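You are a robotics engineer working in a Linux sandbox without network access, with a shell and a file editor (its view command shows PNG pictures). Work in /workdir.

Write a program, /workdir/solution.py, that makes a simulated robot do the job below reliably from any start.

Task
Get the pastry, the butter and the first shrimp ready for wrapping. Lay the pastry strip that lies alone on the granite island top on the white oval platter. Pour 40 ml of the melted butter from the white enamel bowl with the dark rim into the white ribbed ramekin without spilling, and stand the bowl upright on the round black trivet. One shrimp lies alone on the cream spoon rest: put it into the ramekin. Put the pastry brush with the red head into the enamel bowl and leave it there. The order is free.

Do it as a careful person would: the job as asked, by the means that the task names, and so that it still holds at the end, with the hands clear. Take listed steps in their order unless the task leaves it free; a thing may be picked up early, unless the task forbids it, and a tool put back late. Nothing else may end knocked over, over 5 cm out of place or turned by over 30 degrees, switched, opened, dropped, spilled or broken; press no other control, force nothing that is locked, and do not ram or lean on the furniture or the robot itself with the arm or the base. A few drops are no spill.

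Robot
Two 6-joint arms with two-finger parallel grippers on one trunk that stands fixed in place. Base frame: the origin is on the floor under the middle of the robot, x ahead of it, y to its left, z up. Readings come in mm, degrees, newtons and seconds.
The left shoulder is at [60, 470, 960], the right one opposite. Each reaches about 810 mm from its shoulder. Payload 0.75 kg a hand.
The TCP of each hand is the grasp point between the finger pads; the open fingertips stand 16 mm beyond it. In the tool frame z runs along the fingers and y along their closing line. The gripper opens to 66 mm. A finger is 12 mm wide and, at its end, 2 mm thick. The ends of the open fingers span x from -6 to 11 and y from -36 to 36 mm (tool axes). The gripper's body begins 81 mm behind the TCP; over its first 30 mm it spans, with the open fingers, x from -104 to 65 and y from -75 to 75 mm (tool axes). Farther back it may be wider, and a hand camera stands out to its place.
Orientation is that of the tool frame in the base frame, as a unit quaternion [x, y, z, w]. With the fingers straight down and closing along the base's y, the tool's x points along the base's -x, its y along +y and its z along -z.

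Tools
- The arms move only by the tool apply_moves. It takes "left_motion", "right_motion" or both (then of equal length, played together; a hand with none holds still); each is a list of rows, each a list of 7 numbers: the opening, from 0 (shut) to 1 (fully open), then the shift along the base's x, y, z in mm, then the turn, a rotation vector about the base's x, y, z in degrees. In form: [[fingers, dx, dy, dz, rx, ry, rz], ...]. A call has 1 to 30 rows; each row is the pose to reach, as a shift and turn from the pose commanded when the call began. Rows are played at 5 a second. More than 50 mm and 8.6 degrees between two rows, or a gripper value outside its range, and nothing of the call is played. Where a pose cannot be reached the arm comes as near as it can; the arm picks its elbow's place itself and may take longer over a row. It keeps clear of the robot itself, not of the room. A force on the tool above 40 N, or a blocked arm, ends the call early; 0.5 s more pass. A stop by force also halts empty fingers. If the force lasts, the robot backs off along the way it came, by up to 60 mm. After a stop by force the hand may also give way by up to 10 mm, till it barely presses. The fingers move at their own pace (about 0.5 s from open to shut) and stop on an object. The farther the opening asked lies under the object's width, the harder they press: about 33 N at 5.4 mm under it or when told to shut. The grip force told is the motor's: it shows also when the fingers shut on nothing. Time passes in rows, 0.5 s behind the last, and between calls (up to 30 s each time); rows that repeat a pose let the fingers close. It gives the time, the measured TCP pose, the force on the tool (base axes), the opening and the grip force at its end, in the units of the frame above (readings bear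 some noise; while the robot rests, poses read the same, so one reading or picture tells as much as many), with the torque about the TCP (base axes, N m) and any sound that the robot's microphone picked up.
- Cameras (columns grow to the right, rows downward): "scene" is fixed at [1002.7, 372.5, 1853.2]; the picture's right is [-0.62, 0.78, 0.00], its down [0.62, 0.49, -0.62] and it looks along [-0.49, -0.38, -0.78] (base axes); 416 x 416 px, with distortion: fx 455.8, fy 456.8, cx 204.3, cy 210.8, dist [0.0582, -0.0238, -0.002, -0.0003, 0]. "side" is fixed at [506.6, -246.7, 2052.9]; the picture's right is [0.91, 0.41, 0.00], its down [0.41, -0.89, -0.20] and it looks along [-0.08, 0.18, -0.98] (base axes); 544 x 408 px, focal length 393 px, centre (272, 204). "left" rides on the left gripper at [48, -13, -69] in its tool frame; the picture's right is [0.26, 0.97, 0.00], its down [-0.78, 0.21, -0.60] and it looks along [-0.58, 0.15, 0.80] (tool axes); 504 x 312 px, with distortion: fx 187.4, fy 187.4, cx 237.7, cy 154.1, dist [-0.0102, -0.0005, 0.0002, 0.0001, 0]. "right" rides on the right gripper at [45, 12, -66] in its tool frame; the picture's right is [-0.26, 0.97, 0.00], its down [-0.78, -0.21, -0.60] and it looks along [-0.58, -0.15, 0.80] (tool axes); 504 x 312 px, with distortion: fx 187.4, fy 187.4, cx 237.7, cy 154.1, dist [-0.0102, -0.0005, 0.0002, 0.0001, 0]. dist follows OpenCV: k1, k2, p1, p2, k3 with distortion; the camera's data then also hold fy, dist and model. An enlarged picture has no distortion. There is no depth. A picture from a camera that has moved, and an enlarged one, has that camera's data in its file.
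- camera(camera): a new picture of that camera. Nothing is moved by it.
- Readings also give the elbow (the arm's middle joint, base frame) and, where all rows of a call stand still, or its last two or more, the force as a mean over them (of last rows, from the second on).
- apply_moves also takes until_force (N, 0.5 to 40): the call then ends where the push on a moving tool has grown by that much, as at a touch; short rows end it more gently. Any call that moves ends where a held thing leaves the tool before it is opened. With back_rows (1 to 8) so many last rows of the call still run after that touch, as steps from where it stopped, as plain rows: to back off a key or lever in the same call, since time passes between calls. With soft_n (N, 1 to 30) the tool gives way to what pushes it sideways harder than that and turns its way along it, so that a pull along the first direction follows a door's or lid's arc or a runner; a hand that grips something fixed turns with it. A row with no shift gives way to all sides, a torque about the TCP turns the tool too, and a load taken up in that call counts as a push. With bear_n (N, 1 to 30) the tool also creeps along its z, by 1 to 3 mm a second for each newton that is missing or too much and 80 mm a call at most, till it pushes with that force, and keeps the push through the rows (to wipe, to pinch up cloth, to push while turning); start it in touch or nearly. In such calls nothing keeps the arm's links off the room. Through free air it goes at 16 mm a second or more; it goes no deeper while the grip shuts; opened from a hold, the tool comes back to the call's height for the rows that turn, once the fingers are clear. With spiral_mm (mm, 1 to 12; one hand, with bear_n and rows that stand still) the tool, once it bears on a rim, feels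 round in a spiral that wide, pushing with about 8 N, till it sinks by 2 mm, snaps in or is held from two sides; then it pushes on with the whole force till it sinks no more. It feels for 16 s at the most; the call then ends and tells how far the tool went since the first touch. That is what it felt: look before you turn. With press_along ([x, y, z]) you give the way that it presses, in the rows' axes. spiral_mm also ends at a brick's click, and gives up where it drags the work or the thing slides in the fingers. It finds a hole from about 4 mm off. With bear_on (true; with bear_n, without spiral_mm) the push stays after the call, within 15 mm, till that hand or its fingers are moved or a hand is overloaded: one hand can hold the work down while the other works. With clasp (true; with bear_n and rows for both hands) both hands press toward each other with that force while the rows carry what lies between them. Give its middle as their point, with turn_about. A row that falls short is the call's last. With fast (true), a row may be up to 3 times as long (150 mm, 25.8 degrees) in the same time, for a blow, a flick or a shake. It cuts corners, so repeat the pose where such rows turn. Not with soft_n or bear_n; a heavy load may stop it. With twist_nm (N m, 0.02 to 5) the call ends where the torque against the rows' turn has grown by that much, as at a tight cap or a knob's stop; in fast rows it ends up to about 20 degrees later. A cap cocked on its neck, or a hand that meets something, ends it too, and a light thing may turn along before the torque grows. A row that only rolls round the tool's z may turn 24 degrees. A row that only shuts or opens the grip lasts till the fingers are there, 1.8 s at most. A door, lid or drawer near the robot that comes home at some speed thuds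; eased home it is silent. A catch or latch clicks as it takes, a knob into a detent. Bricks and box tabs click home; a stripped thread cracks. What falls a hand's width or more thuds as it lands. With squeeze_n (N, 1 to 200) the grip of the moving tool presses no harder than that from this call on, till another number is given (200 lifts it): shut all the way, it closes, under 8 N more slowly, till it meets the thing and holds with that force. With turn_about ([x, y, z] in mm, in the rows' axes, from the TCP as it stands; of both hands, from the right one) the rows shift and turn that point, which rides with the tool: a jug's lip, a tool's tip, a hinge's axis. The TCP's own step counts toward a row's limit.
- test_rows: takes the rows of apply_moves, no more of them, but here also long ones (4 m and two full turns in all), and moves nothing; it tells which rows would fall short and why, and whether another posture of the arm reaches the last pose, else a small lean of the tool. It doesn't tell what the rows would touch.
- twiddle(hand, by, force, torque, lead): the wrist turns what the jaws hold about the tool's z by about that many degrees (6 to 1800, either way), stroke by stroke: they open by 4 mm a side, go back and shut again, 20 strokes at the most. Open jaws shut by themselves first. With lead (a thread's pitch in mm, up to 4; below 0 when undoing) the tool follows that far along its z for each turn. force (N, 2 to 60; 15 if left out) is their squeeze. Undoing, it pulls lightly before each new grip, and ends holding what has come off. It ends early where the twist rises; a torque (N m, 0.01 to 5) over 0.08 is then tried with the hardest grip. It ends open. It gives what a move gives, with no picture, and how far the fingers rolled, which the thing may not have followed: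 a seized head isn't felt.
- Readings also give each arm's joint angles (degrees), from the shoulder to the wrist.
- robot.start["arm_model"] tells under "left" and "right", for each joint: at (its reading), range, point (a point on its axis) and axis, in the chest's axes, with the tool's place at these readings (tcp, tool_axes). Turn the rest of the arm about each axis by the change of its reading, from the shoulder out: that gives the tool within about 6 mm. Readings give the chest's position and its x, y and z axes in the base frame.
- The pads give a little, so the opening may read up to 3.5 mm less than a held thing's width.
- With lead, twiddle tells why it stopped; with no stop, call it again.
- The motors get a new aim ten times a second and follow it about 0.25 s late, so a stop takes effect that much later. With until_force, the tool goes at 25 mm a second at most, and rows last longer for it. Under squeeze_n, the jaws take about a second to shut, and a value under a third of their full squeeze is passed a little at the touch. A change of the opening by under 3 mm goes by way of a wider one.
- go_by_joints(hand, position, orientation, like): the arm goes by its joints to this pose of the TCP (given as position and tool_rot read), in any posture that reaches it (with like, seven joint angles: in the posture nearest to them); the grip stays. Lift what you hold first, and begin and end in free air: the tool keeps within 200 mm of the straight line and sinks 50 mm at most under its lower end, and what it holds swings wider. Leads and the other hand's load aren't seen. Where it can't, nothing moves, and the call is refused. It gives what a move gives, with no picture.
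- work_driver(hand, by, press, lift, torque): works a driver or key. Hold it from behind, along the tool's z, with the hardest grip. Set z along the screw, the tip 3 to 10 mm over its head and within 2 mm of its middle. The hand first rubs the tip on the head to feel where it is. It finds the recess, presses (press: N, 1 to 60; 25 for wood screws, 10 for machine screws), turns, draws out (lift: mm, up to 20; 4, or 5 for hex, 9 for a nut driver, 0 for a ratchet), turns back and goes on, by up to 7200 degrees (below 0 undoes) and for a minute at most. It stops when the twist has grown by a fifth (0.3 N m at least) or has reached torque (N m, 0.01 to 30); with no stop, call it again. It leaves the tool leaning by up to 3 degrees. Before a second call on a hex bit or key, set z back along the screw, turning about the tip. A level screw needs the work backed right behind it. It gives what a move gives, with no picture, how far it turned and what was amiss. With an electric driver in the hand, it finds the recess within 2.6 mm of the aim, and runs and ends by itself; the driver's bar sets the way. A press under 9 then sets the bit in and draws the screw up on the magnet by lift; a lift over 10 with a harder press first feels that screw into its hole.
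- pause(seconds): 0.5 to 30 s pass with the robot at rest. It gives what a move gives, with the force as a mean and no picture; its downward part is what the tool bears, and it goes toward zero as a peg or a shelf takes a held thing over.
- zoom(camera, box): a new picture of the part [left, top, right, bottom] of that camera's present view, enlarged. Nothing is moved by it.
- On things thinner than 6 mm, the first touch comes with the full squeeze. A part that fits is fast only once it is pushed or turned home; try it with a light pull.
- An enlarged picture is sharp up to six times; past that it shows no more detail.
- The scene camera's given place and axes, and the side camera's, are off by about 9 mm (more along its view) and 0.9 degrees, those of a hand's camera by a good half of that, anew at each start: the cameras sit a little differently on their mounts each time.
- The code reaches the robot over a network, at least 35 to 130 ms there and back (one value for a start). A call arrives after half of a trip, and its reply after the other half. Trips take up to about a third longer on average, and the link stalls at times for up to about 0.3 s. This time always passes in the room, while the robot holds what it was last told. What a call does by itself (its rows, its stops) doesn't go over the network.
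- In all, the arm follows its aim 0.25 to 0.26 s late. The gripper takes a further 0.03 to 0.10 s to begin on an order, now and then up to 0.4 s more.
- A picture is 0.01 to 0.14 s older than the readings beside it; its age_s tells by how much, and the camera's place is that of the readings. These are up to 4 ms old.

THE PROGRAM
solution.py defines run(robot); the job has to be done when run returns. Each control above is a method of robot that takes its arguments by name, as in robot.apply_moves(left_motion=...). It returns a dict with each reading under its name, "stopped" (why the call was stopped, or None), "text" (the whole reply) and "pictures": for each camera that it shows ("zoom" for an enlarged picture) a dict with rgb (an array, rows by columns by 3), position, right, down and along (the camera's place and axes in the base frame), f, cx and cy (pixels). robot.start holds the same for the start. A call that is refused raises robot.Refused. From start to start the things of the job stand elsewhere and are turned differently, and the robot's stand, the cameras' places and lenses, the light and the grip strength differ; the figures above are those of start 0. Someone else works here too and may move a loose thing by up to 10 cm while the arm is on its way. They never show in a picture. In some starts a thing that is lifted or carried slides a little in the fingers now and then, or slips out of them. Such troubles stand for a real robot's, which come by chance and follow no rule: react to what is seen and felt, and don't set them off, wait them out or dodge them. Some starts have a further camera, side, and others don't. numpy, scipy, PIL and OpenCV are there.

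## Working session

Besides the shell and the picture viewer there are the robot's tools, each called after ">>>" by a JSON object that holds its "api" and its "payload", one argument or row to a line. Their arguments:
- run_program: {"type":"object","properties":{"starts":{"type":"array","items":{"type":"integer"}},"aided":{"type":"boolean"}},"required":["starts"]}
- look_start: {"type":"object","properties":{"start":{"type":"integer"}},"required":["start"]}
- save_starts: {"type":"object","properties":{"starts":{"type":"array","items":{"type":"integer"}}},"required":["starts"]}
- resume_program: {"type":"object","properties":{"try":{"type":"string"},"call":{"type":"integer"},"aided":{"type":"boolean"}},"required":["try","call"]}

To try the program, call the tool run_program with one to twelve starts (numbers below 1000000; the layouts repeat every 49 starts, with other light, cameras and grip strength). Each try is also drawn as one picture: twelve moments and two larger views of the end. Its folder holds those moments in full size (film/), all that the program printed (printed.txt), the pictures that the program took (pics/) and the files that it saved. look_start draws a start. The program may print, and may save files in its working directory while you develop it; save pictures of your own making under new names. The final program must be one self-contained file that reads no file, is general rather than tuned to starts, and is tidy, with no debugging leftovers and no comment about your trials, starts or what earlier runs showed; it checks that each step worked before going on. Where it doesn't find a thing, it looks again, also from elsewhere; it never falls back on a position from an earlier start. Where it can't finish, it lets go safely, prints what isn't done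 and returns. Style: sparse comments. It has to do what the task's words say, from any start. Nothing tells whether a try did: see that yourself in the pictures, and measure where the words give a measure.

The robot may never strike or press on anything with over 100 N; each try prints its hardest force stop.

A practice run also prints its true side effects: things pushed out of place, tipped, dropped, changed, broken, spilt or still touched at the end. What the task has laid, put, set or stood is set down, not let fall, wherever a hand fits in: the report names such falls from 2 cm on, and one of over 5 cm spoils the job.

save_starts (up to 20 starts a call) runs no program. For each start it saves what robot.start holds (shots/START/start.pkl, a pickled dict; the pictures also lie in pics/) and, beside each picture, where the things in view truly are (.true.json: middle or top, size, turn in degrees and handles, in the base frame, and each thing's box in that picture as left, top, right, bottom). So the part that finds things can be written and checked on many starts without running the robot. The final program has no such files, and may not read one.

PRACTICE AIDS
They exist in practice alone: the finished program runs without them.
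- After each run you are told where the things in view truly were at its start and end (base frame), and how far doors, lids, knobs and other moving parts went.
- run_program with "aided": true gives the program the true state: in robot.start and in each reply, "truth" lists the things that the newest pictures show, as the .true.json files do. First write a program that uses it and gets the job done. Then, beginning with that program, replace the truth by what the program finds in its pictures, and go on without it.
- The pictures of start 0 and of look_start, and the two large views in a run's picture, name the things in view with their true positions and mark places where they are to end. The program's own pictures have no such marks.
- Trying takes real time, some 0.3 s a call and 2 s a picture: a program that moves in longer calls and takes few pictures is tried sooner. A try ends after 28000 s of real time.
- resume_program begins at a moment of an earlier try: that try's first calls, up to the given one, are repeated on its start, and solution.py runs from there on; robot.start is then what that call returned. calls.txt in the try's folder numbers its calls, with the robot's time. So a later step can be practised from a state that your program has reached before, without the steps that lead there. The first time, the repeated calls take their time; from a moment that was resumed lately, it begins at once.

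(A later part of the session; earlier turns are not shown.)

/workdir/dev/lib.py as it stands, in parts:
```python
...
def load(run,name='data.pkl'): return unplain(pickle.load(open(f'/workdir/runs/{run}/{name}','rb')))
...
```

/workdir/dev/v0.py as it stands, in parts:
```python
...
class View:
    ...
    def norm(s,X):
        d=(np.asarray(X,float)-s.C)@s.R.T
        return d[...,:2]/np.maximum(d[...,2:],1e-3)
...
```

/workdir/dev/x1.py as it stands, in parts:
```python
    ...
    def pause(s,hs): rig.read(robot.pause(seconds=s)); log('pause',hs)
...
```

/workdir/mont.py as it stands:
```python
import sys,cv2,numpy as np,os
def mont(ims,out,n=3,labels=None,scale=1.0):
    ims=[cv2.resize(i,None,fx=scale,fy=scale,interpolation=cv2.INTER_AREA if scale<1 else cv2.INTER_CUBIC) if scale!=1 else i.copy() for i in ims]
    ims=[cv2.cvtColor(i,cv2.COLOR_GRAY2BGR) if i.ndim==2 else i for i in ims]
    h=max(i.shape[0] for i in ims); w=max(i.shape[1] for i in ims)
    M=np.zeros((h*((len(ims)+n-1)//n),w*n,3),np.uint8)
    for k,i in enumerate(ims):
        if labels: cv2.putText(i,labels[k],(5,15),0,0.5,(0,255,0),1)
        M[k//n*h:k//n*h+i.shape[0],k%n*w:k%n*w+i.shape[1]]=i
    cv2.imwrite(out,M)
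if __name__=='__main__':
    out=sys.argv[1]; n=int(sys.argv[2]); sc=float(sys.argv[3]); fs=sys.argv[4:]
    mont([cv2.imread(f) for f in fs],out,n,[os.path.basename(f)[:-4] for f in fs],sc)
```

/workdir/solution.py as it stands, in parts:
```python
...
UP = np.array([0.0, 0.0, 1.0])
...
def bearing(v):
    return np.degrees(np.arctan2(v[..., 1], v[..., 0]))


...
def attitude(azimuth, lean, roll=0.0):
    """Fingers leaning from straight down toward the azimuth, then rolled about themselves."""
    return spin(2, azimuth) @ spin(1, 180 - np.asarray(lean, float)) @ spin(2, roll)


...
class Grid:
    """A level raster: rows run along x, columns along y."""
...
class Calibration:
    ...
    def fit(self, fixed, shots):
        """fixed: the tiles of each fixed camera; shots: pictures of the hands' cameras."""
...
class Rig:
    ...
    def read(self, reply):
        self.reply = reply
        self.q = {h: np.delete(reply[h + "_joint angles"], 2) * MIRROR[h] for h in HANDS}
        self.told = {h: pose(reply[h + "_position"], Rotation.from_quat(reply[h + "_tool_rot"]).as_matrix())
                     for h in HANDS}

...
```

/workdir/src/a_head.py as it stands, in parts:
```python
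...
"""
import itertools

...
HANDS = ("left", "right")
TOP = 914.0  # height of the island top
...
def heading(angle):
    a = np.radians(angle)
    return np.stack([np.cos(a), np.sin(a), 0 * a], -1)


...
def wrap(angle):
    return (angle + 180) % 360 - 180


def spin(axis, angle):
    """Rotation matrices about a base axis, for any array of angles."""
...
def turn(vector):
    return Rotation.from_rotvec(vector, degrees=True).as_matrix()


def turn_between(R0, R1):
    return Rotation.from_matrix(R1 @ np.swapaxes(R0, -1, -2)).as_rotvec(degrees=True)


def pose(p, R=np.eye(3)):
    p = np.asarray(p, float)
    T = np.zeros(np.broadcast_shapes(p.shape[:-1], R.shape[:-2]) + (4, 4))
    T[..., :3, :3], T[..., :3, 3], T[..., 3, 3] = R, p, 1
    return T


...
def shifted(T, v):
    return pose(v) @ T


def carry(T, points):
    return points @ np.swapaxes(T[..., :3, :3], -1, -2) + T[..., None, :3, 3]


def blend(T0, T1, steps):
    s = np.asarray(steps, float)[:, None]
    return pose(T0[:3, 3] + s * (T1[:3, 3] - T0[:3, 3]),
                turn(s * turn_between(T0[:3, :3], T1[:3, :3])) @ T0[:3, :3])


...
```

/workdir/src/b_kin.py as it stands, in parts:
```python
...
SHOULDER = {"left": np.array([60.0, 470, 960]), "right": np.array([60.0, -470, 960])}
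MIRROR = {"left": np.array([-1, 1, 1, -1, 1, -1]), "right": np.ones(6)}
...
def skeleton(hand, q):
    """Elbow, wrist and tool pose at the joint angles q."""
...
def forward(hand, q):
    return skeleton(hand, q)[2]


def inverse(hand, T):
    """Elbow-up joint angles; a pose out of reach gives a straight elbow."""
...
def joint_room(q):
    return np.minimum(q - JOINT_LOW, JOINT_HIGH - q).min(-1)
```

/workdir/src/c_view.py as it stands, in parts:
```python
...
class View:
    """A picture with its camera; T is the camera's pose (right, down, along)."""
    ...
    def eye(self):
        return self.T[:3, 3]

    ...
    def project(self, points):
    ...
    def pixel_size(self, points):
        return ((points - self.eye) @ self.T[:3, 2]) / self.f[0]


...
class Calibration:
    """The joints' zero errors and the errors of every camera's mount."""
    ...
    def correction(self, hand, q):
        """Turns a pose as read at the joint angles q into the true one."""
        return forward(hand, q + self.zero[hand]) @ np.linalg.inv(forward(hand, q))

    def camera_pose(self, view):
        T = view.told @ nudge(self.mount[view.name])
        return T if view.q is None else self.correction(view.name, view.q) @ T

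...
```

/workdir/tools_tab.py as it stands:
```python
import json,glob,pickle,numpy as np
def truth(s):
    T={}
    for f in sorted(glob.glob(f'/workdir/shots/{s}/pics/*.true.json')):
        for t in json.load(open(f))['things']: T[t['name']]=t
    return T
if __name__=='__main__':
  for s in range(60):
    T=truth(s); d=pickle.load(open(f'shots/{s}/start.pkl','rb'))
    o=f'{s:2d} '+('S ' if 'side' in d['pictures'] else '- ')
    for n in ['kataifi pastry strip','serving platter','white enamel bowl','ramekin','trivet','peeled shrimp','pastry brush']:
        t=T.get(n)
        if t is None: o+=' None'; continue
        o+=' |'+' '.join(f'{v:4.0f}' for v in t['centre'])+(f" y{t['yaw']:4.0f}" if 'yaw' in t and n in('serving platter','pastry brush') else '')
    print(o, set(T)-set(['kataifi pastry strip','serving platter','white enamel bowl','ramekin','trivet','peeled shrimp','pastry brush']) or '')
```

```bash
cd /workdir && cat > src/e_room.py <<'E'


# ---------------------------------------------------------------- shapes and clearances

class Turned:
    """A solid of revolution, given by its (radius, height) outline; squash narrows it along y."""

    def __init__(self, outline, squash=1.0):
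        self.outline, self.squash = np.array(outline, float), squash
        image = np.ones((440, 480), np.uint8)
        cv2.fillPoly(image, [np.round(2 * self.outline + [0, 120]).astype(np.int32)], 0)
        self.table = (cv2.distanceTransform(image, cv2.DIST_L2, 5) - cv2.distanceTransform(1 - image, cv2.DIST_L2, 5)) / 2

    def distance(self, p):
        r = np.hypot(p[..., 0], p[..., 1] / self.squash)
        rows, columns = np.clip(2 * p[..., 2] + 120.5, 0, 439), np.minimum(2 * r + 0.5, 479)
        return self.table[rows.astype(int), columns.astype(int)] * np.sqrt(self.squash)

    def skin(self):
        return np.concatenate([ring(r, z, 24) for r, z in self.outline if r])


class Block:
    def __init__(self, low, high):
        self.low, self.high = np.array(low, float), np.array(high, float)

    def distance(self, p):
        out = np.maximum(self.low - p, p - self.high)
        return np.linalg.norm(np.maximum(out, 0), axis=-1) + np.minimum(out.max(-1), 0)

    def skin(self, spacing=14):
        axes = [np.linspace(a, b, int((b - a) / spacing) + 2) for a, b in zip(self.low, self.high)]
        points = np.stack(np.meshgrid(*axes), -1).reshape(-1, 3)
        return points[self.distance(points) > -0.01]


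def ring(radius, z, count=72):
    return radius * heading(np.arange(count) * 360 / count) + [0, 0, z]


BOWL_RIM, BOWL_HEIGHT, BOWL_FLARE = 79.0, 76.0, 13.0
SHAPES = {
    "bowl": [Turned([(0, 0), (40, 0), (51, 11), (60, 24), (68.5, 41), (73, 61), (81, 73), (81, 78), (76, 78),
                     (70, 61), (65, 41), (57, 25), (48, 13), (38, 4), (0, 4)])],
    "ramekin": [Turned([(0, 0), (45, 0), (45, 47), (40, 47), (39, 8), (0, 8)])],
    "platter": [Turned([(0, 0), (105, 0), (150, 24), (150, 28), (146, 28), (103, 6), (0, 6)], squash=0.69)],
    "trivet": [Turned([(0, 0), (90, 0), (90, 18), (0, 18)])],
    "rest": [Turned([(0, -17), (32, -17), (48, -2), (48, 1), (45, 1), (30, -13), (0, -13)]),
             Block((45, -14, -8), (170, 14, 3))],
    "board": [Block((0, -320, 0), (400, 320, 40))],
    "brush": [Block((-103, -18, 0), (103, 18, 11))],
}


def hand_points(width):
    """Points on the gripper in its tool frame, with the fingers that far apart."""
    z = np.array([16, 11, 5, -2, -10, -20, -31, -43, -55, -67, -78])
    low, high, thick = (np.interp(-z, [-16, 20, 55], v) for v in ([-4, -14, -26], [9, 18, 27], [2, 16, 29]))
    fingers = [np.c_[x, side * (width / 2 + t), z]
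               for side in (-1, 1) for x, t in ((low, 0 * z), (high, 0 * z), (low, thick), (high, thick),
                                                ((low + high) / 2, thick))]
    return np.concatenate(fingers + [HAND_BODY])


HAND_BODY = np.concatenate([Block((-30, -50, -108), (27, 50, -78)).skin(),
                            Block((-20, -75, -108), (20, 75, -78)).skin(),
                            Block((-38, -30, -220), (32, 30, -108)).skin(30),
                            Block((-112, -25, -135), (-60, 25, -78)).skin(18)])
HAND_CAMERA = {hand: Block((40, y - 11, -91), (62, y + 11, -69)).skin(8) for hand, y in zip(HANDS, (-13, 13))}


def clearance(points, places, skip=()):
    """The least distance of each set of points from the placed things."""
    least = np.full(points.shape[:-2], 60.0)
    for name, T in places.items():
        if name in SHAPES and name not in skip:
            local = ((points - T[:3, 3]) @ T[:3, :3]).astype(np.float32)
            for shape in SHAPES[name]:
                least = np.minimum(least, shape.distance(local).min(-1))
    return least
E
cat > src/f_rig.py <<'E'


# ---------------------------------------------------------------- motion

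FULL_OPENING = 66.0
GIVE = np.array([0.7, 0.7, 0.7, 3.0, 1.5, 5.0])  # degrees that a joint yields to 1 N m


class Stopped(Exception):
    """A move ended early."""


class Rig:
    """The robot with its two arms and its cameras."""

    def __init__(self, robot):
        self.robot, self.reply = robot, robot.start
        self.first = {name: View(picture, name) for name, picture in robot.start["pictures"].items()}
        self.fixed = [name for name in self.first if name not in HANDS]
        self.calibration = Calibration(self.fixed)
        self.arms = {hand: Arm(self, hand) for hand in HANDS}

    def wait(self, seconds):
        self.reply = self.robot.pause(seconds=seconds)

    def play(self, aims, **options):
        """Plays one row for each set of commanded joint angles."""
        count = max(len(a) for a in aims.values())
        for first in range(0, count, 30):
            motions, index = {}, np.arange(first, min(first + 30, count))
            for arm, q in aims.items():
                arm.aim = q[min(index[-1], len(q) - 1)]
                T, T0 = forward(arm.hand, q[np.minimum(index, len(q) - 1)]), arm.commanded
                motions[arm.hand + "_motion"] = np.c_[np.full(len(T), arm.opening), T[:, :3, 3] - T0[:3, 3],
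                                                      turn_between(T0[:3, :3], T[:, :3, :3])].tolist()
                arm.commanded = T[-1]
            self.reply = self.robot.apply_moves(**motions, **options)
            reason = self.reply["stopped"]
            if reason:
                for arm in aims:
                    arm.jump(arm.q + arm.lag(arm.q).mean(0))
                raise Stopped(reason)

    def camera(self, name):
        """Where a camera is now, as a view without a new picture."""
        view = copy.copy(self.first[name])
        if name in HANDS:
            view.q, view.told = self.arms[name].q, self.arms[name].told @ self.arms[name].mount
        view.T = self.calibration.camera_pose(view)
        return view

    def snap(self, name, box=None):
        if box is None:
            view = View(self.robot.camera(camera=name)["pictures"][name], name)
        else:
            view = View(self.robot.zoom(camera=name, box=[int(v) for v in box])["pictures"]["zoom"], name)
        view.q = self.arms[name].q if name in HANDS else None
        view.T = self.calibration.camera_pose(view)
        return view

    def look(self, name, point, radius):
        """An enlarged picture of the surroundings of a point, if that camera sees it."""
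        view = self.camera(name)
        u, size = view.project(point), view.pixel_size(point)
        if size <= 0 or (u < 5).any() or (u > view.size - 5).any():
            return None
        half = max(radius / size, 20)
        return self.snap(name, [*np.maximum(u - half, 0), *np.minimum(u + half, view.size)])


class Arm:
    """One arm. Its soft joints trail their aim, by an amount that depends on the way they turn."""

    def __init__(self, rig, hand):
        self.rig, self.hand = rig, hand
        self.opening, self.squeeze = 1.0, 200
        self.aim, self.commanded = self.q, self.told
        self.mount = np.linalg.inv(self.told) @ rig.first[hand].told
        self.way, self.bias = np.zeros(6, int), np.zeros((2, 6))
        self.load = 0.0, np.zeros(3)

    @property
    def q(self):
        return np.delete(self.rig.reply[self.hand + "_joint angles"], 2) * MIRROR[self.hand]

    @property
    def told(self):
        reply = self.rig.reply
        return pose(reply[self.hand + "_position"], Rotation.from_quat(reply[self.hand + "_tool_rot"]).as_matrix())

    @property
    def tool(self):
        return self.rig.calibration.correction(self.hand, self.q) @ self.told

    @property
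    def width(self):
        return self.rig.reply[self.hand + "_gripper_width"]

    def joints(self, T):
        return inverse(self.hand, T) - self.rig.calibration.zero[self.hand]

    def lag(self, q):
        """Aim less reading, for joints that turn down (first row) and up (second row)."""
        reach = np.hypot(*(skeleton(self.hand, q)[1] - SHOULDER[self.hand])[:2])
        friction = np.array([[-0.15, 0.3 - 0.0061 * reach, -0.9, -0.3, -0.45, -0.3], [0.15, -0.55, 0.1, 0.3, 0.1, 0.3]])
        weight, centre = self.load
        height = carry(forward(self.hand, q + np.r_[np.zeros((1, 6)), np.eye(6)]), centre[None])[:, 0, 2]
        return friction + self.bias + GIVE * weight * np.degrees(height[1:] - height[0]) / 1000

    def jump(self, q):
        T = forward(self.hand, q)
        self.rig.reply = self.rig.robot.go_by_joints(
            hand=self.hand, position=T[:3, 3].tolist(), orientation=Rotation.from_matrix(T[:3, :3]).as_quat().tolist(),
            like=np.insert(q * MIRROR[self.hand], 2, 0).tolist())
        self.aim, self.commanded = np.array(q, float), T

    def between(self, q0, q1, step=45.0):
        """Rows along the straight line in joint space, none longer than step."""
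        for count in itertools.count(1):
            q = np.linspace(q0, q1, count + 1)
            T = forward(self.hand, q)
            if (np.linalg.norm(np.diff(T[:, :3, 3], axis=0), axis=1).max() < step and
                    np.linalg.norm(turn_between(T[:-1, :3, :3], T[1:, :3, :3]), axis=1).max() < min(8.2, step / 3)):
                return q[1:]

    def aims(self, path, hold=0):
        """The aims that make the readings follow a path of joint angles."""
        at, aims = self.q, [self.aim]
        for q in path:
            moves = abs(q - at) > 0.07
            way = np.where(moves, q > at, self.way).astype(int)
            lag = self.lag(q)[way, range(6)]
            if (way != self.way)[:3].any() and abs(q - at).max() < 4:
                aims.extend(self.between(aims[-1], np.where(moves, at + lag, aims[-1])))
            aims.extend(self.between(aims[-1], np.where(moves, q + lag, aims[-1])))
            at, self.way = np.where(moves, q, at), way
        return np.array(aims[1:] + aims[-1:] * hold)

    def follow(self, path, hold=2, learn=0.7):
        """Plays a path of joint angles and learns from the lag at its end."""
        moved = abs(np.r_[path] - self.q).max(0) > 0.07
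        self.rig.play({self: self.aims(path, hold)}, squeeze_n=self.squeeze)
        error = self.aim - self.q - self.lag(self.q)[self.way, range(6)]
        self.bias[self.way, range(6)] += learn * np.clip(error, -1.5, 1.5) * moved

    def settle(self, T, tolerance=1.2, tries=4):
        for _ in range(tries):
            if gap(self.tool, T) < tolerance:
                break
            self.follow([self.joints(T)], hold=1)
        return gap(self.tool, T)

    def trace(self, poses, tolerance=None, rows=8):
        """Follows a list of tool poses, taking readings every few rows."""
        path = self.joints(np.asarray(poses))
        for part in np.array_split(path, -(-len(path) // rows)):
            self.follow(part)
        if tolerance:
            self.settle(poses[-1], tolerance)

    def glide(self, T, step=8.0, tolerance=None, rows=8):
        """A straight move of the tool."""
        self.trace(line(self.tool, T, step), tolerance, rows)

    def set_fingers(self, width, squeeze=None):
        self.opening, self.squeeze = width / FULL_OPENING, squeeze or self.squeeze
        self.rig.play({self: np.array([self.aim] * 3)}, squeeze_n=self.squeeze)


def gap(T0, T1):
    """How far two poses lie apart; a degree counts as 1.5 mm."""
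    return np.hypot(np.linalg.norm(T0[:3, 3] - T1[:3, 3]), 1.5 * np.linalg.norm(turn_between(T0[:3, :3], T1[:3, :3])))


def line(T0, T1, step):
    angle = np.linalg.norm(turn_between(T0[:3, :3], T1[:3, :3]))
    count = int(max(np.linalg.norm(T1[:3, 3] - T0[:3, 3]), 3 * angle) / step) + 1
    return blend(T0, T1, np.arange(1, count + 1) / count)
E
sed -i 's/^import itertools/import copy\nimport itertools/' src/a_head.py
cat > dev/truthworld.py <<'E'
def truth_places(TR):
    P={}
    c=lambda n: np.array(TR[n]['centre'],float)
    for k,n in [('bowl','white enamel bowl'),('ramekin','ramekin'),('trivet','trivet'),('platter','serving platter'),('brush','pastry brush')]:
        if n in TR: P[k]=pose([*c(n)[:2],TOP],spin(2,TR[n]['yaw'] if k in('platter','brush') else 0))
    s=c('peeled shrimp')
    P['rest']=pose([s[0]+3.5,s[1]-1,936.5],spin(1,-17))
    P['board']=pose([s[0]+101,s[1]-130,TOP])
    P['shrimp']=s+np.array([(-26,-14,-3),(-14,-16,0),(-2,-14,2),(9,-6,4),(13,6,3),(11,19,3),(3,30,3)])
    k=c('kataifi pastry strip')
    P['strip']=np.linspace(k+[-106,20,0.5],k+[104,-15,0.5],9)
    return P
E
cat > dev/p1.py <<'E'
from lib import *
from tools_tab import truth
exec(open('truthworld.py').read())
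def bowl_grip(psi,flip,depth=16):
    # tool pose in the bowl's frame, at azimuth 0
    R=spin(1,BOWL_FLARE)@spin(0,psi)@spin(1,180)@spin(2,90*flip)
    p=np.array([BOWL_RIM-1.5-depth*np.sin(np.radians(BOWL_FLARE)),0,BOWL_HEIGHT-depth*np.cos(np.radians(BOWL_FLARE))])
    return pose(p,R)
skin=SHAPES['bowl'][0].skin()
def tilted(lip,u,tilt,phi,floor=974):
    R=spin(2,u)@spin(1,tilt)
    low=(skin@spin(1,tilt).T)[:,2].min()
    p=lip-R@np.array([BOWL_RIM,0,BOWL_HEIGHT]); p[...,2]=floor-low
    return pose(p,R@spin(2,phi))
def ease(q): return np.minimum(joint_room(q)*3,q[...,2]-25)
for s in map(int,sys.argv[1:]):
    P=truth_places(truth(s)); rm=P['ramekin'][:3,3]; print(s,rm,P['bowl'][:3,3],P['trivet'][:3,3])
    res=[]
    for psi in range(-45,46,15):
      for flip in(-1,1):
        G=bowl_grip(psi,flip)
        gam=np.arange(0,360,10.); B=P['bowl']@pose(np.zeros(3),spin(2,gam))
        e0=np.minimum(ease(inverse('right',B@G)),ease(inverse('right',shifted(B,[0,0,62])@G)))
        u,phi=[a.ravel() for a in np.meshgrid(np.arange(0,360,15.),[-180,-150,-120,-90,-70,70,90,120,150])]
        e=np.min([ease(inverse('right',tilted(rm-15*heading(u),u,t,phi)@G)) for t in(38,52,66)],0)
        for ph in np.unique(phi):
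            m=np.where(phi==ph)[0]; i=m[e[m].argmax()]; j=(np.minimum(e0,e[i])-abs(wrap(gam-u[i]-phi[i]))*0.02).argmax()
            res.append((min(e[i],e0[j]),psi,flip,ph,u[i],gam[j],e[i],e0[j]))
    res=np.array(res)
    for ph in np.unique(res[:,3]):
        r=res[res[:,3]==ph]; r0=r[abs(r[:,1])<=15]; print(r[r[:,0].argmax()],r0[r0[:,0].argmax()])
E
cd dev && python3 p1.py 0 6 5 8 3
```

```text
0 [600.   0. 914.] [ 661. -208.  914.] [425. -72. 914.]
[ -23.31  -45.     -1.   -180.      0.    180.    -23.31   34.48] [ -23.31  -15.     -1.   -180.    120.    300.    -23.31  -23.31]
[  20.92  -45.     -1.   -150.    315.    160.     20.92   45.01] [ -23.31  -15.     -1.   -150.    120.    330.    -23.31  -23.31]
[  27.15  -45.     -1.   -120.    300.    180.     27.15   34.48] [ -23.31  -15.     -1.   -120.    120.      0.    -23.31  -23.31]
[ 23.16 -45.    -1.   -90.   270.   180.    23.16  34.48] [-23.31 -15.    -1.   -90.   120.    30.   -23.31 -23.31]
[ 18.23 -45.    -1.   -70.   240.   170.    18.23  41.2 ] [-23.31 -15.    -1.   -70.   105.    30.   -23.31 -23.31]
[ 17.9   45.     1.    70.   195.   260.    17.9   46.07] [-23.31 -15.    -1.    70.    90.   160.   -23.31   4.26]
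[ 23.43  45.    -1.    90.   180.   270.    23.43  43.96] [-23.31 -15.    -1.    90.    90.   180.   -23.31  12.47]
[ 28.    45.    -1.   120.   150.   270.    28.    43.96] [-23.31 -15.    -1.   120.   105.   220.   -23.31 -23.31]
[ 18.86  45.    -1.   150.   135.   280.    18.86  39.17] [-23.31 -15.    -1.   150.   120.   270.   -23.31 -23.31]
6 [600. -50. 914.] [ 590. -200.  914.] [ 425. -122.  914.]
[   5.9   -45.      1.   -180.    315.    130.      5.9    34.54] [ -23.31  -15.     -1.   -180.    120.    300.    -23.31  -23.31]
[  36.42  -45.     -1.   -150.    315.    160.     36.42   64.12] [ -23.31  -15.     -1.   -150.    120.    330.    -23.31  -23.31]
[  41.7   -45.     -1.   -120.    285.    160.     41.7    64.12] [ -23.31  -15.     -1.   -120.    120.      0.    -23.31  -23.31]
[ 38.4  -45.    -1.   -90.   255.   160.    38.4   64.12] [ 16.32 -15.    -1.   -90.   270.   180.    16.32  41.56]
[ 35.41 -45.    -1.   -70.   240.   170.    35.41  61.83] [ 21.   -15.    -1.   -70.   255.   180.    21.    41.56]
[ 35.39  45.     1.    70.   195.   260.    35.39  49.69] [ 21.13  15.    -1.    70.   180.   250.    21.13  38.36]
[ 38.52  45.     1.    90.   180.   260.    38.52  49.69] [ 16.49  15.    -1.    90.   165.   250.    16.49  38.36]
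[ 41.79  45.    -1.   120.   150.   260.    41.79  49.69] [-23.31 -15.    -1.   120.   105.   220.   -23.31  29.07]
[ 36.39  45.    -1.   150.   120.   260.    36.39  49.69] [-23.31 -15.    -1.   150.   120.   270.   -23.31 -23.31]
5 [550.   0. 914.] [ 540. -150.  914.] [380.  -6. 914.]
[   4.15   45.     -1.   -180.    120.    300.      4.15   50.08] [ -23.31  -15.     -1.   -180.      0.    180.    -23.31   46.88]
[  38.18  -45.     -1.   -150.    315.    160.     38.18   44.46] [ -23.31  -15.     -1.   -150.      0.    210.    -23.31   44.4 ]
[  43.74  -45.     -1.   -120.    300.    180.     43.74   65.45] [  -1.19  -15.     -1.   -120.    300.    180.     -1.19   46.88]
[ 41.04 -45.    -1.   -90.   270.   180.    41.04  65.45] [ 20.39 -15.    -1.   -90.   285.   190.    20.39  47.66]
[ 36.52 -45.    -1.   -70.   255.   180.    36.52  65.45] [ 24.33 -15.    -1.   -70.   270.   200.    24.33  46.84]
[ 37.01  45.     1.    70.   195.   260.    37.01  64.8 ] [ 24.46  15.    -1.    70.   180.   250.    24.46  46.41]
[ 41.1  45.   -1.   90.  180.  260.   41.1  64.8] [ 20.44  15.    -1.    90.   165.   250.    20.44  46.41]
[ 43.93  45.    -1.   120.   150.   260.    43.93  64.8 ] [ -1.77  15.    -1.   120.   135.   250.    -1.77  46.41]
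[ 37.77  45.    -1.   150.   135.   270.    37.77  38.24] [-23.31 -15.    -1.   150.   120.   270.   -23.31 -23.31]
8 [550. -50. 914.] [ 540. -200.  914.] [ 375. -122.  914.]
[  28.72   45.     -1.   -180.    120.    300.     28.72   57.27] [ -23.31  -15.     -1.   -180.    120.    300.    -23.31  -23.31]
[  50.49  -45.     -1.   -150.    315.    160.     50.49   52.23] [ -23.31  -15.     -1.   -150.    120.    350.    -23.31  -23.31]
[  54.9  -45.    -1.  -120.   300.   180.    54.9   70.3] [  25.26  -15.     -1.   -120.    300.    180.     25.26   55.28]
[ 53.06 -45.    -1.   -90.   270.   180.    53.06  70.3 ] [ 36.56 -15.    -1.   -90.   285.   190.    36.56  55.36]
[ 48.95 -45.    -1.   -70.   255.   180.    48.95  70.3 ] [ 39.48 -15.    -1.   -70.   270.   200.    39.48  54.  ]
[ 50.43  45.     1.    70.   195.   250.    50.43  74.04] [ 39.83  15.    -1.    70.   180.   250.    39.83  53.46]
[ 51.99  45.    -1.    90.   165.   250.    51.99  74.04] [ 36.71  15.    -1.    90.   165.   250.    36.71  53.46]
[ 55.5   45.    -1.   120.   150.   250.    55.5   74.04] [ 25.17  15.    -1.   120.   135.   250.    25.17  53.46]
[ 49.28  45.    -1.   150.   120.   250.    49.28  74.04] [-23.31 -15.    -1.   150.   120.   270.   -23.31 -23.31]
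3 [550. -50. 914.] [ 540. -200.  914.] [ 381. -108.  914.]
[  28.72   45.     -1.   -180.    120.    300.     28.72   57.27] [ -23.31  -15.     -1.   -180.    120.    300.    -23.31  -23.31]
[  50.49  -45.     -1.   -150.    315.    160.     50.49   52.23] [ -23.31  -15.     -1.   -150.    120.    350.    -23.31  -23.31]
[  54.9  -45.    -1.  -120.   300.   180.    54.9   70.3] [  25.26  -15.     -1.   -120.    300.    180.     25.26   55.28]
[ 53.06 -45.    -1.   -90.   270.   180.    53.06  70.3 ] [ 36.56 -15.    -1.   -90.   285.   190.    36.56  55.36]
[ 48.95 -45.    -1.   -70.   255.   180.    48.95  70.3 ] [ 39.48 -15.    -1.   -70.   270.   200.    39.48  54.  ]
[ 50.43  45.     1.    70.   195.   250.    50.43  74.04] [ 39.83  15.    -1.    70.   180.   250.    39.83  53.46]
[ 51.99  45.    -1.    90.   165.   250.    51.99  74.04] [ 36.71  15.    -1.    90.   165.   250.    36.71  53.46]
[ 55.5   45.    -1.   120.   150.   250.    55.5   74.04] [ 25.17  15.    -1.   120.   135.   250.    25.17  53.46]
[ 49.28  45.    -1.   150.   120.   250.    49.28  74.04] [-23.31 -15.    -1.   150.   120.   270.   -23.31 -23.31]
```

```bash
cd /workdir && cat > src/g_plan.py <<'E'


# ---------------------------------------------------------------- planning

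PARK = np.array([-20.0, -15, 90, 0, 100, 0])


def ease(hand, T):
    """How far poses are from the joints' limits and from a stretched elbow."""
    q = inverse(hand, T)
    return np.minimum(3 * joint_room(q), q[..., 2] - 25)


def hand_clearance(hand, T, width, places, skip=()):
    """The gripper's distance from the things; the fingertips may come down to the top."""
    points = carry(T, np.r_[hand_points(width), HAND_CAMERA[hand]])
    body = points[..., -len(HAND_BODY) - len(HAND_CAMERA[hand]):, 2].min(-1) - TOP
    return np.minimum(clearance(points, places, skip), body)


BOWL_SKIN = SHAPES["bowl"][0].skin()
BOWL_FLOOR = 975.0


def bowl_grip(slant, side, depth=16.0):
    """The tool's pose in the bowl's frame when it pinches the wall at bearing 0."""
    wall = spin(1, BOWL_FLARE)
    return pose([BOWL_RIM - 2, 0, BOWL_HEIGHT] - depth * wall[:, 2], wall @ spin(0, slant) @ spin(1, 180) @ spin(2, 90 * side))


def bowl_pose(rim_centre, yaw, way, tilt):
    """The bowl at carrying height, tipped toward the bearing way."""
    R = spin(2, way) @ spin(1, tilt) @ spin(2, yaw - way)
    p = rim_centre - BOWL_HEIGHT * R[..., 2]
    p[..., 2] = BOWL_FLOOR - (R[..., 2, :] @ BOWL_SKIN.T).min(-1)
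    return pose(p, R)


def pouring(ramekin, yaw, way, tilt):
    back = 16 + BOWL_RIM * np.cos(np.radians(tilt))
    return bowl_pose(ramekin - np.asarray(back)[..., None] * heading(way), yaw, way, tilt)
E
cat > dev/common.py <<'E'

import pickle,time
def tiles(rig,cam,mmpx=1.3):
    v=rig.first[cam]
    g=Grid((250,-660),(781,521),20).at(TOP).reshape(-1,3)
    u=v.project(g); u=u[((u>0)&(u<v.size)).all(1)]
    k=np.clip(v.pixel_size(np.array([520,-50,TOP]))/mmpx,1,6)
    lo,hi=u.min(0),u.max(0); n=np.ceil((hi-lo)/v.size*k).astype(int); out=[]
    for ij in np.ndindex(*n):
        a=lo+(hi-lo)/n*ij; b=a+(hi-lo)/n
        if ((u>=a)&(u<=b)).all(1).sum()<15: continue
        out.append(rig.snap(cam,[*np.maximum(a-2,0),*np.minimum(b+2,v.size)]))
    return out
def plain(o):
    if isinstance(o,View): return dict(o.__dict__,_view=1)
    if isinstance(o,dict): return {k:plain(v) for k,v in o.items()}
    if isinstance(o,(list,tuple)): return [plain(v) for v in o]
    return o
def begin(robot):
    np.set_printoptions(linewidth=200,suppress=True,precision=2)
    rig=Rig(robot); D={'truth':robot.start['truth'],'log':[],'views':{},'shots':[]}
    for h,a in rig.arms.items(): a.jump(PARK*MIRROR[h])
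    fixed={c:tiles(rig,c) for c in rig.fixed}
    for P,lean,yaw,roll in [((420,-460,1120),0,0,0),((470,-400,1080),25,60,70),((520,-300,1100),15,0,110),((640,-250,1110),45,0,150),((560,-420,1090),30,-50,0),((380,-330,1090),5,0,-70),((450,-190,1110),10,0,-20)]:
        q=inverse('right',pose(P,attitude(bearing(np.array(P)-SHOULDER['right'])+yaw,lean,roll)))
        rig.play({a:np.r_[a.between(a.aim,q*MIRROR[h]),[q*MIRROR[h]]] for h,a in rig.arms.items()})
        for h in HANDS: D['shots'].append(rig.snap(h))
    print(rig.calibration.fit(fixed,D['shots']),rig.reply['t'])
    D['fixed']=fixed; D['cal']=(rig.calibration.mount,rig.calibration.zero)
    play=rig.play
    def logged(aims,**kw):
        try: play(aims,**kw)
        finally:
            for a in aims: D['log'].append((rig.reply['t'],a.hand,a.aim.copy(),a.q,a.way.copy(),a.tool,a.width,rig.reply[a.hand+'_ft_force'],rig.reply[a.hand+'_moment'],a.load[0]))
            if 'short' in rig.reply['text'] or 'sound' in rig.reply['text'] or 'heard' in rig.reply['text']: print([l for l in rig.reply['text'].split('\n') if 'short' in l or 'sound' in l or 'heard' in l])
    rig.play=logged
    return rig,D,truth_places({t['name']:t for t in robot.start['truth']})
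def save(D): pickle.dump(plain(D),open('data.pkl','wb'))
def err(arm,T,tag=''):
    M=arm.tool; print(f"{tag:10s} t={arm.rig.reply['t']:.1f} err",M[:3,3]-T[:3,3],turn_between(T[:3,:3],M[:3,:3]),'e',arm.aim-arm.q,'w',arm.width,'F',arm.rig.reply[arm.hand+'_ft_force'],'q',np.round(arm.q))
def travel(arm,T): arm.follow(arm.between(arm.q,arm.joints(T),35))
def viewpoint(arm,point,az,elev,dist,off=12):
    T=pose(np.zeros(3),attitude(az+180,90-elev-off,0)); eye=point+dist*(heading(az)*np.cos(np.radians(elev))+UP*np.sin(np.radians(elev)))
    T[:3,3]=eye-T[:3,:3]@arm.mount[:3,3]; return T
E
cat > dev/x2.py <<'E'
def run(robot):
    rig,D,P=begin(robot)
    try: work(robot,rig,D,P)
    finally: save(D)
def work(robot,rig,D,P):
    R,L=rig.arms['right'],rig.arms['left']
    rm=P['ramekin'][:3,3]
    def shots(tag,pt,r,cams=None):
        for c in cams or rig.fixed:
            v=rig.look(c,pt,r)
            if v: D['views'].setdefault(tag,[]).append(v)
    slant,way,phi=40,150,120
    best=[]
    for side in(-1,1):
        G=bowl_grip(slant,side); yaw=np.arange(200,300,5.); B=P['bowl']@pose(np.zeros(3),spin(2,yaw))
        e=np.minimum(ease('right',B@G),50)+np.minimum(hand_clearance('right',B@G,30,P),8)*3-abs(yaw-way-phi)*0.05
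        Tp=pouring(rm,way+phi,way,np.array([40.,55,65]))@G
        print(side,e.max(),yaw[e.argmax()],ease('right',Tp),hand_clearance('right',Tp,4,P,['bowl']),hand_clearance('right',B@G,30,P)[e.argmax()])
        best.append((min(e.max(),ease('right',Tp).min(),hand_clearance('right',Tp,4,P,['bowl']).min()*3),side,yaw[e.argmax()]))
    _,side,yaw=max(best); G=bowl_grip(slant,side); B=P['bowl']@pose(np.zeros(3),spin(2,yaw)); T=B@G; D['G']=G
    V=viewpoint(L,rm+[0,0,25],125,42,210); print('view',inverse('left',V),hand_clearance('left',V,66,P))
    travel(L,shifted(V,[0,0,40])); L.glide(V); err(L,V,'view')
    shots('empty',rm+[0,0,25],55,rig.fixed+['left']); shots('bowl0',B[:3,3]+[0,0,50],100)
    up=B[:3,:3]@spin(1,BOWL_FLARE)[:,2]
    R.set_fingers(30)
    travel(R,shifted(T,up*90)); err(R,shifted(T,up*90),'over')
    R.glide(shifted(T,up*42),tolerance=1.5); err(R,shifted(T,up*42),'pre')
    R.glide(T,step=5,tolerance=1.2,rows=4); err(R,T,'at')
    shots('at',T[:3,3],110); D['views']['at'].append(rig.snap('right'))
    R.set_fingers(0,200); err(R,T,'shut'); print(rig.reply['text'])
    shots('shut',T[:3,3],110); D['views']['shut'].append(rig.snap('right'))
    R.load=2.5,(np.linalg.inv(G)@[0,0,25,1])[:3]
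    for dz in(10,20,35,61):
        R.glide(shifted(T,[0,0,dz]),step=5); err(R,shifted(T,[0,0,dz]),'lift')
    R.settle(shifted(T,[0,0,61])); err(R,shifted(T,[0,0,61]),'lifted')
    shots('lifted',B[:3,3]+[0,0,110],110); D['views']['lifted'].append(rig.snap('right')); D['lifted']=R.tool
    print([t for t in rig.robot.camera(camera='side')['truth'] if 'bowl' in t['name']])
    s=np.linspace(0,1,25)[1:]; end=pouring(rm,way+phi,way,np.array(36.)); c1=carry(end,np.array([[0,0,BOWL_HEIGHT]]))[0]; c0=B[:3,3]
    path=bowl_pose(c0+s[:,None]*(c1-c0),yaw+s*(way+phi-yaw),way,36*s)@G
    print(ease('right',path))
    R.trace(path,tolerance=1.2); err(R,path[-1],'carried'); D['pour']=[]
    for tilt in [36,40,43,46,48,50,52,54,56,58,60,62]:
        Tp=pouring(rm,way+phi,way,np.array(float(tilt)))@G
        R.glide(Tp,step=3,tolerance=1.2); rig.wait(1.0); err(R,Tp,f'tilt{tilt}')
        shots(f'tilt{tilt}',rm+[0,0,25],55,['left'])
        if tilt in(36,50,56,62): shots(f'tilt{tilt}',rm+[0,0,70],140); D['views'][f'tilt{tilt}'].append(rig.snap('right'))
        r=rig.robot.camera(camera='side'); D['pour'].append((tilt,R.tool,r['truth'])); print([t for t in r['truth'] if 'bowl' in t['name'] or 'ramekin' in t['name']])
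    Tp=pouring(rm,way+phi,way,np.array(40.))@G; R.glide(Tp,step=5); rig.wait(1.0)
    c0=carry(Tp@np.linalg.inv(G),np.array([[0,0,BOWL_HEIGHT]]))[0]; c1=P['trivet'][:3,3]
    path=bowl_pose(c0+s[:,None]*(c1-c0),way+phi+s*(250-way-phi),way,40*(1-s))@G
    print(ease('right',path))
    R.trace(path,tolerance=1.2); err(R,path[-1],'trivet')
    for dz in(-25,-35,-40,-43,-46,-49):
        Tq=shifted(path[-1],[0,0,dz]); R.glide(Tq,step=4); err(R,Tq,'down')
    shots('down',c1+[0,0,60],130)
    R.load=0,np.zeros(3); R.set_fingers(30); err(R,Tq,'open')
    R.glide(shifted(Tq,(Tq@np.linalg.inv(G))[:3,:3]@spin(1,BOWL_FLARE)[:,2]*70)); R.follow(R.between(R.q,PARK+[0,15,-10,0,0,0]))
    shots('full',rm+[0,0,25],55,rig.fixed+['left']); shots('bowl1',c1+[0,0,68],100)
E
cat > mk.sh <<'E'
#!/bin/sh
cat /workdir/src/[a-y]_*.py /workdir/dev/truthworld.py /workdir/dev/common.py "$@" > /workdir/solution.py; python3 -m py_compile /workdir/solution.py
E
chmod +x mk.sh; ./mk.sh dev/x2.py
cat > dev/fake.py <<'E'
# kinematic stand-in for the robot, to catch plain errors before a run
from lib import *
import json
from tools_tab import truth
class Fake:
    class Refused(Exception): pass
    def __init__(s,n):
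        s.start=pickle.load(open(f'/workdir/shots/{n}/start.pkl','rb')); s.start['truth']=list(truth(n).values())
        s.T={h:told(s.start,h) for h in HANDS}; s.t=0; s.w={h:66. for h in HANDS}; s.calls=0
    def rep(s,**k):
        r=dict(s.start); r.update(t=s.t,stopped=None,text='',**k); s.calls+=1
        for h in HANDS:
            q=inverse(h,s.T[h]); q=q-np.array([0,-1.4,-.4,0,-.17,0]); T=forward(h,q)
            r[h+'_position']=T[:3,3]; r[h+'_tool_rot']=Rotation.from_matrix(T[:3,:3]).as_quat(); r[h+'_joint angles']=np.insert(q*MIRROR[h],2,0); r[h+'_gripper_width']=s.w[h]
        return r
    def go_by_joints(s,hand,position,orientation,like): s.T[hand]=pose(position,Rotation.from_quat(orientation).as_matrix()); s.t+=2; return s.rep()
    def apply_moves(s,**k):
        for h in HANDS:
            if h+'_motion' in k:
                m=np.array(k[h+'_motion']); assert 1<=len(m)<=30
                a=np.r_[np.zeros((1,7)),m]; assert np.linalg.norm(np.diff(a[:,1:4],axis=0),axis=1).max()<50
                Rr=turn(a[:,4:]); assert np.linalg.norm(turn_between(Rr[:-1],Rr[1:]),axis=1).max()<8.6
                s.T[h]=pose(s.T[h][:3,3]+m[-1,1:4],turn(m[-1,4:])@s.T[h][:3,:3]); s.w[h]=max(m[-1,0]*66,5); n=len(m)
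        s.t+=n*.2+.6; return s.rep()
    def pause(s,seconds): s.t+=seconds; return s.rep()
    def camera(s,camera): return s.rep()
    def zoom(s,camera,box): return s.rep(pictures={'zoom':s.start['pictures'][camera]})
if __name__=='__main__':
    ns={}; exec(compile(open('/workdir/solution.py').read(),'solution','exec'),ns); ns['Calibration'].fit=lambda *a:0; os.chdir('/tmp')
    f=Fake(int(sys.argv[1])); ns['run'](f); print(f.t,f.calls)
E
cd dev && python3 fake.py 5 2>&1 | cut -c1-200 | grep -v "^\[{"
```

```text
0 22.400000000000002
-1 59.0 270.0 [40.81 47.63 50.79] [60. 60. 60.] 3.0
1 62.0 270.0 [40.81 47.63 50.79] [60.   50.03 36.58] 4.0
view [-38.06  27.62  59.56 -11.58  58.55  19.95] 60.0
view       t=26.8 err [-2.04  2.5  10.26] [-0.51 -0.78 -0.14] e [ 0.   -1.4  -0.4   0.   -0.17 -0.  ] w 66.0 F [1.0, -1.5, 1.6] q [-38.  26.  60. -12.  58.  20.]
over       t=32.4 err [-1.09 -2.77  3.9 ] [-0.2  -0.64  0.17] e [-0.   -1.4  -0.4   0.   -0.17 -0.  ] w 30.0 F [0.1, -0.3, 0.0] q [  28.    8.   89.  -14.   43. -140.]
pre        t=38.6 err [ 0.04 -0.5   0.51] [-0.01 -0.07 -0.01] e [-0.   -1.4  -0.4   0.   -0.17 -0.  ] w 30.0 F [0.1, -0.3, 0.0] q [  30.   11.   94.  -17.   35. -135.]
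at         t=43.6 err [-0.02  0.03 -0.07] [-0.    0.01  0.  ] e [-0.   -1.4  -0.4   0.   -0.17 -0.  ] w 30.0 F [0.1, -0.3, 0.0] q [  31.   14.   98.  -22.   29. -129.]
shut       t=44.8 err [-0.02  0.03 -0.07] [-0.    0.01  0.  ] e [-0.   -1.4  -0.4   0.   -0.17 -0.  ] w 5 F [0.1, -0.3, 0.0] q [  31.   14.   98.  -22.   29. -129.]

lift       t=46.6 err [ 3.42  3.28 17.63] [ 1.93 -1.84 -0.34] e [-0.   -1.4  -0.4   0.   -0.17 -0.  ] w 5 F [0.1, -0.3, 0.0] q [  31.   13.   96.  -21.   30. -129.]
lift       t=48.2 err [ 0.49  0.66 11.64] [ 0.9  -1.13 -0.09] e [-0.   -1.4  -0.4   0.   -0.17 -0.  ] w 5 F [0.1, -0.3, 0.0] q [  31.   12.   95.  -20.   32. -131.]
lift       t=49.4 err [0.06 0.17 3.45] [ 0.26 -0.33 -0.02] e [-0.   -1.4  -0.4   0.   -0.17 -0.  ] w 5 F [0.1, -0.3, 0.0] q [  31.   12.   93.  -19.   35. -133.]
lift       t=51.6 err [-0.28 -0.09  3.25] [ 0.2 -0.3 -0. ] e [-0.   -1.4  -0.4   0.   -0.17 -0.  ] w 5 F [0.1, -0.3, 0.0] q [  31.   11.   90.  -17.   39. -135.]
lifted     t=52.8 err [-0.02  0.07  1.09] [ 0.08 -0.1  -0.  ] e [ 0.   -1.4  -0.4   0.   -0.17 -0.  ] w 5 F [0.1, -0.3, 0.0] q [  31.   11.   90.  -17.   39. -135.]
[64.23 63.36 62.48 61.58 60.67 59.74 58.79 57.83 56.84 55.84 54.81 53.76 52.69 51.58 50.46 49.3  48.1  46.88 45.61 44.3  42.95 41.56 40.1  38.6 ]
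carried    t=63.6 err [ 0.03 -0.28  0.65] [-0.01 -0.08 -0.06] e [-0.   -1.4  -0.4   0.   -0.17 -0.  ] w 5 F [0.1, -0.3, 0.0] q [  44.   34.   64.  -71.   44. -105.]
tilt36     t=65.8 err [-0.02 -0.26  0.52] [ 0.03 -0.04 -0.07] e [-0.   -1.4  -0.4   0.   -0.17 -0.  ] w 5 F [0.1, -0.3, 0.0] q [  44.   34.   64.  -70.   44. -105.]
tilt40     t=71.2 err [ 0.1  -0.07  0.67] [ 0.05 -0.07 -0.04] e [-0.   -1.4  -0.4   0.   -0.17 -0.  ] w 5 F [0.1, -0.3, 0.0] q [  45.   34.   66.  -78.   45. -100.]
tilt43     t=73.8 err [ 0.09 -0.4   0.29] [-0.1  -0.08 -0.11] e [-0.   -1.4  -0.4   0.   -0.17 -0.  ] w 5 F [0.1, -0.3, 0.0] q [ 45.  34.  67. -83.  45. -97.]
tilt46     t=76.4 err [-0.04 -0.46  0.86] [-0.04 -0.11 -0.1 ] e [ 0.   -1.4  -0.4   0.   -0.17  0.  ] w 5 F [0.1, -0.3, 0.0] q [ 46.  34.  69. -88.  46. -93.]
tilt48     t=78.8 err [ 0.03 -0.27  0.09] [-0.06 -0.04 -0.07] e [-0.   -1.4  -0.4   0.   -0.17 -0.  ] w 5 F [0.1, -0.3, 0.0] q [ 46.  34.  70. -91.  47. -91.]
tilt50     t=81.2 err [ 0.01 -0.23  0.09] [-0.05 -0.04 -0.06] e [-0.   -1.4  -0.4   0.   -0.17 -0.  ] w 5 F [0.1, -0.3, 0.0] q [ 47.  34.  71. -94.  48. -90.]
tilt52     t=83.6 err [ 0.01 -0.21  0.09] [-0.04 -0.04 -0.06] e [-0.   -1.4  -0.4   0.   -0.17 -0.  ] w 5 F [0.1, -0.3, 0.0] q [ 47.  34.  71. -97.  49. -88.]
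tilt54     t=86.0 err [ 0.   -0.2   0.09] [-0.04 -0.04 -0.05] e [-0.   -1.4  -0.4   0.   -0.17 -0.  ] w 5 F [0.1, -0.3, 0.0] q [  47.   35.   72. -100.   50.  -86.]
tilt56     t=88.4 err [-0.   -0.18  0.08] [-0.04 -0.04 -0.05] e [-0.   -1.4  -0.4   0.   -0.17 -0.  ] w 5 F [0.1, -0.3, 0.0] q [  48.   35.   73. -103.   51.  -85.]
tilt58     t=90.8 err [-0.01 -0.17  0.08] [-0.03 -0.03 -0.05] e [ 0.   -1.4  -0.4   0.   -0.17 -0.  ] w 5 F [0.1, -0.3, 0.0] q [  48.   35.   74. -105.   53.  -83.]
tilt60     t=93.2 err [-0.01 -0.15  0.07] [-0.03 -0.03 -0.04] e [-0.   -1.4  -0.4   0.   -0.17 -0.  ] w 5 F [0.1, -0.3, 0.0] q [  49.   35.   74. -108.   54.  -82.]
tilt62     t=95.6 err [-0.01 -0.14  0.06] [-0.03 -0.03 -0.04] e [-0.   -1.4  -0.4   0.   -0.17 -0.  ] w 5 F [0.1, -0.3, 0.0] q [  49.   36.   75. -110.   55.  -81.]
[42.44 43.96 45.37 46.68 47.89 49.01 50.05 51.   51.88 52.67 53.39 54.05 54.64 55.16 55.63 56.04 56.4  56.7  56.96 57.17 57.34 57.46 57.55 57.6 ]
trivet     t=111.0 err [-0.03  0.22 -0.8 ] [-0.07  0.06  0.04] e [-0.   -1.4  -0.4   0.   -0.17  0.  ] w 5 F [0.1, -0.3, 0.0] q [ 68.  16.  83. -42.  72. -77.]
down       t=113.6 err [-0.32  0.89 -2.66] [-0.05  0.25  0.1 ] e [-0.   -1.4  -0.4   0.   -0.17 -0.  ] w 5 F [0.1, -0.3, 0.0] q [ 68.  18.  86. -43.  69. -74.]
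down       t=115.0 err [-0.12  0.2  -0.83] [-0.03  0.08  0.02] e [-0.   -1.4  -0.4   0.   -0.17 -0.  ] w 5 F [0.1, -0.3, 0.0] q [ 68.  18.  87. -43.  68. -72.]
down       t=116.4 err [-0.05  0.03 -0.27] [-0.01  0.03 -0.  ] e [-0.   -1.4  -0.4   0.   -0.17 -0.  ] w 5 F [0.1, -0.3, 0.0] q [ 68.  18.  88. -44.  67. -72.]
down       t=117.6 err [-0.02 -0.01 -0.09] [-0.01  0.01 -0.  ] e [-0.   -1.4  -0.4   0.   -0.17 -0.  ] w 5 F [0.1, -0.3, 0.0] q [ 68.  18.  88. -44.  67. -71.]
down       t=118.8 err [-0.01 -0.02 -0.04] [-0.01  0.01 -0.  ] e [-0.   -1.4  -0.4   0.   -0.17 -0.  ] w 5 F [0.1, -0.3, 0.0] q [ 68.  18.  89. -44.  66. -71.]
down       t=120.0 err [-0.01 -0.02 -0.02] [-0.  0. -0.] e [-0.   -1.4  -0.4   0.   -0.17 -0.  ] w 5 F [0.1, -0.3, 0.0] q [ 68.  18.  89. -44.  66. -71.]
open       t=121.2 err [-0.01 -0.02 -0.02] [-0.  0. -0.] e [-0.   -1.4  -0.4   0.   -0.17 -0.  ] w 30.0 F [0.1, -0.3, 0.0] q [ 68.  18.  89. -44.  66. -71.]
131.00000000000006 152
```

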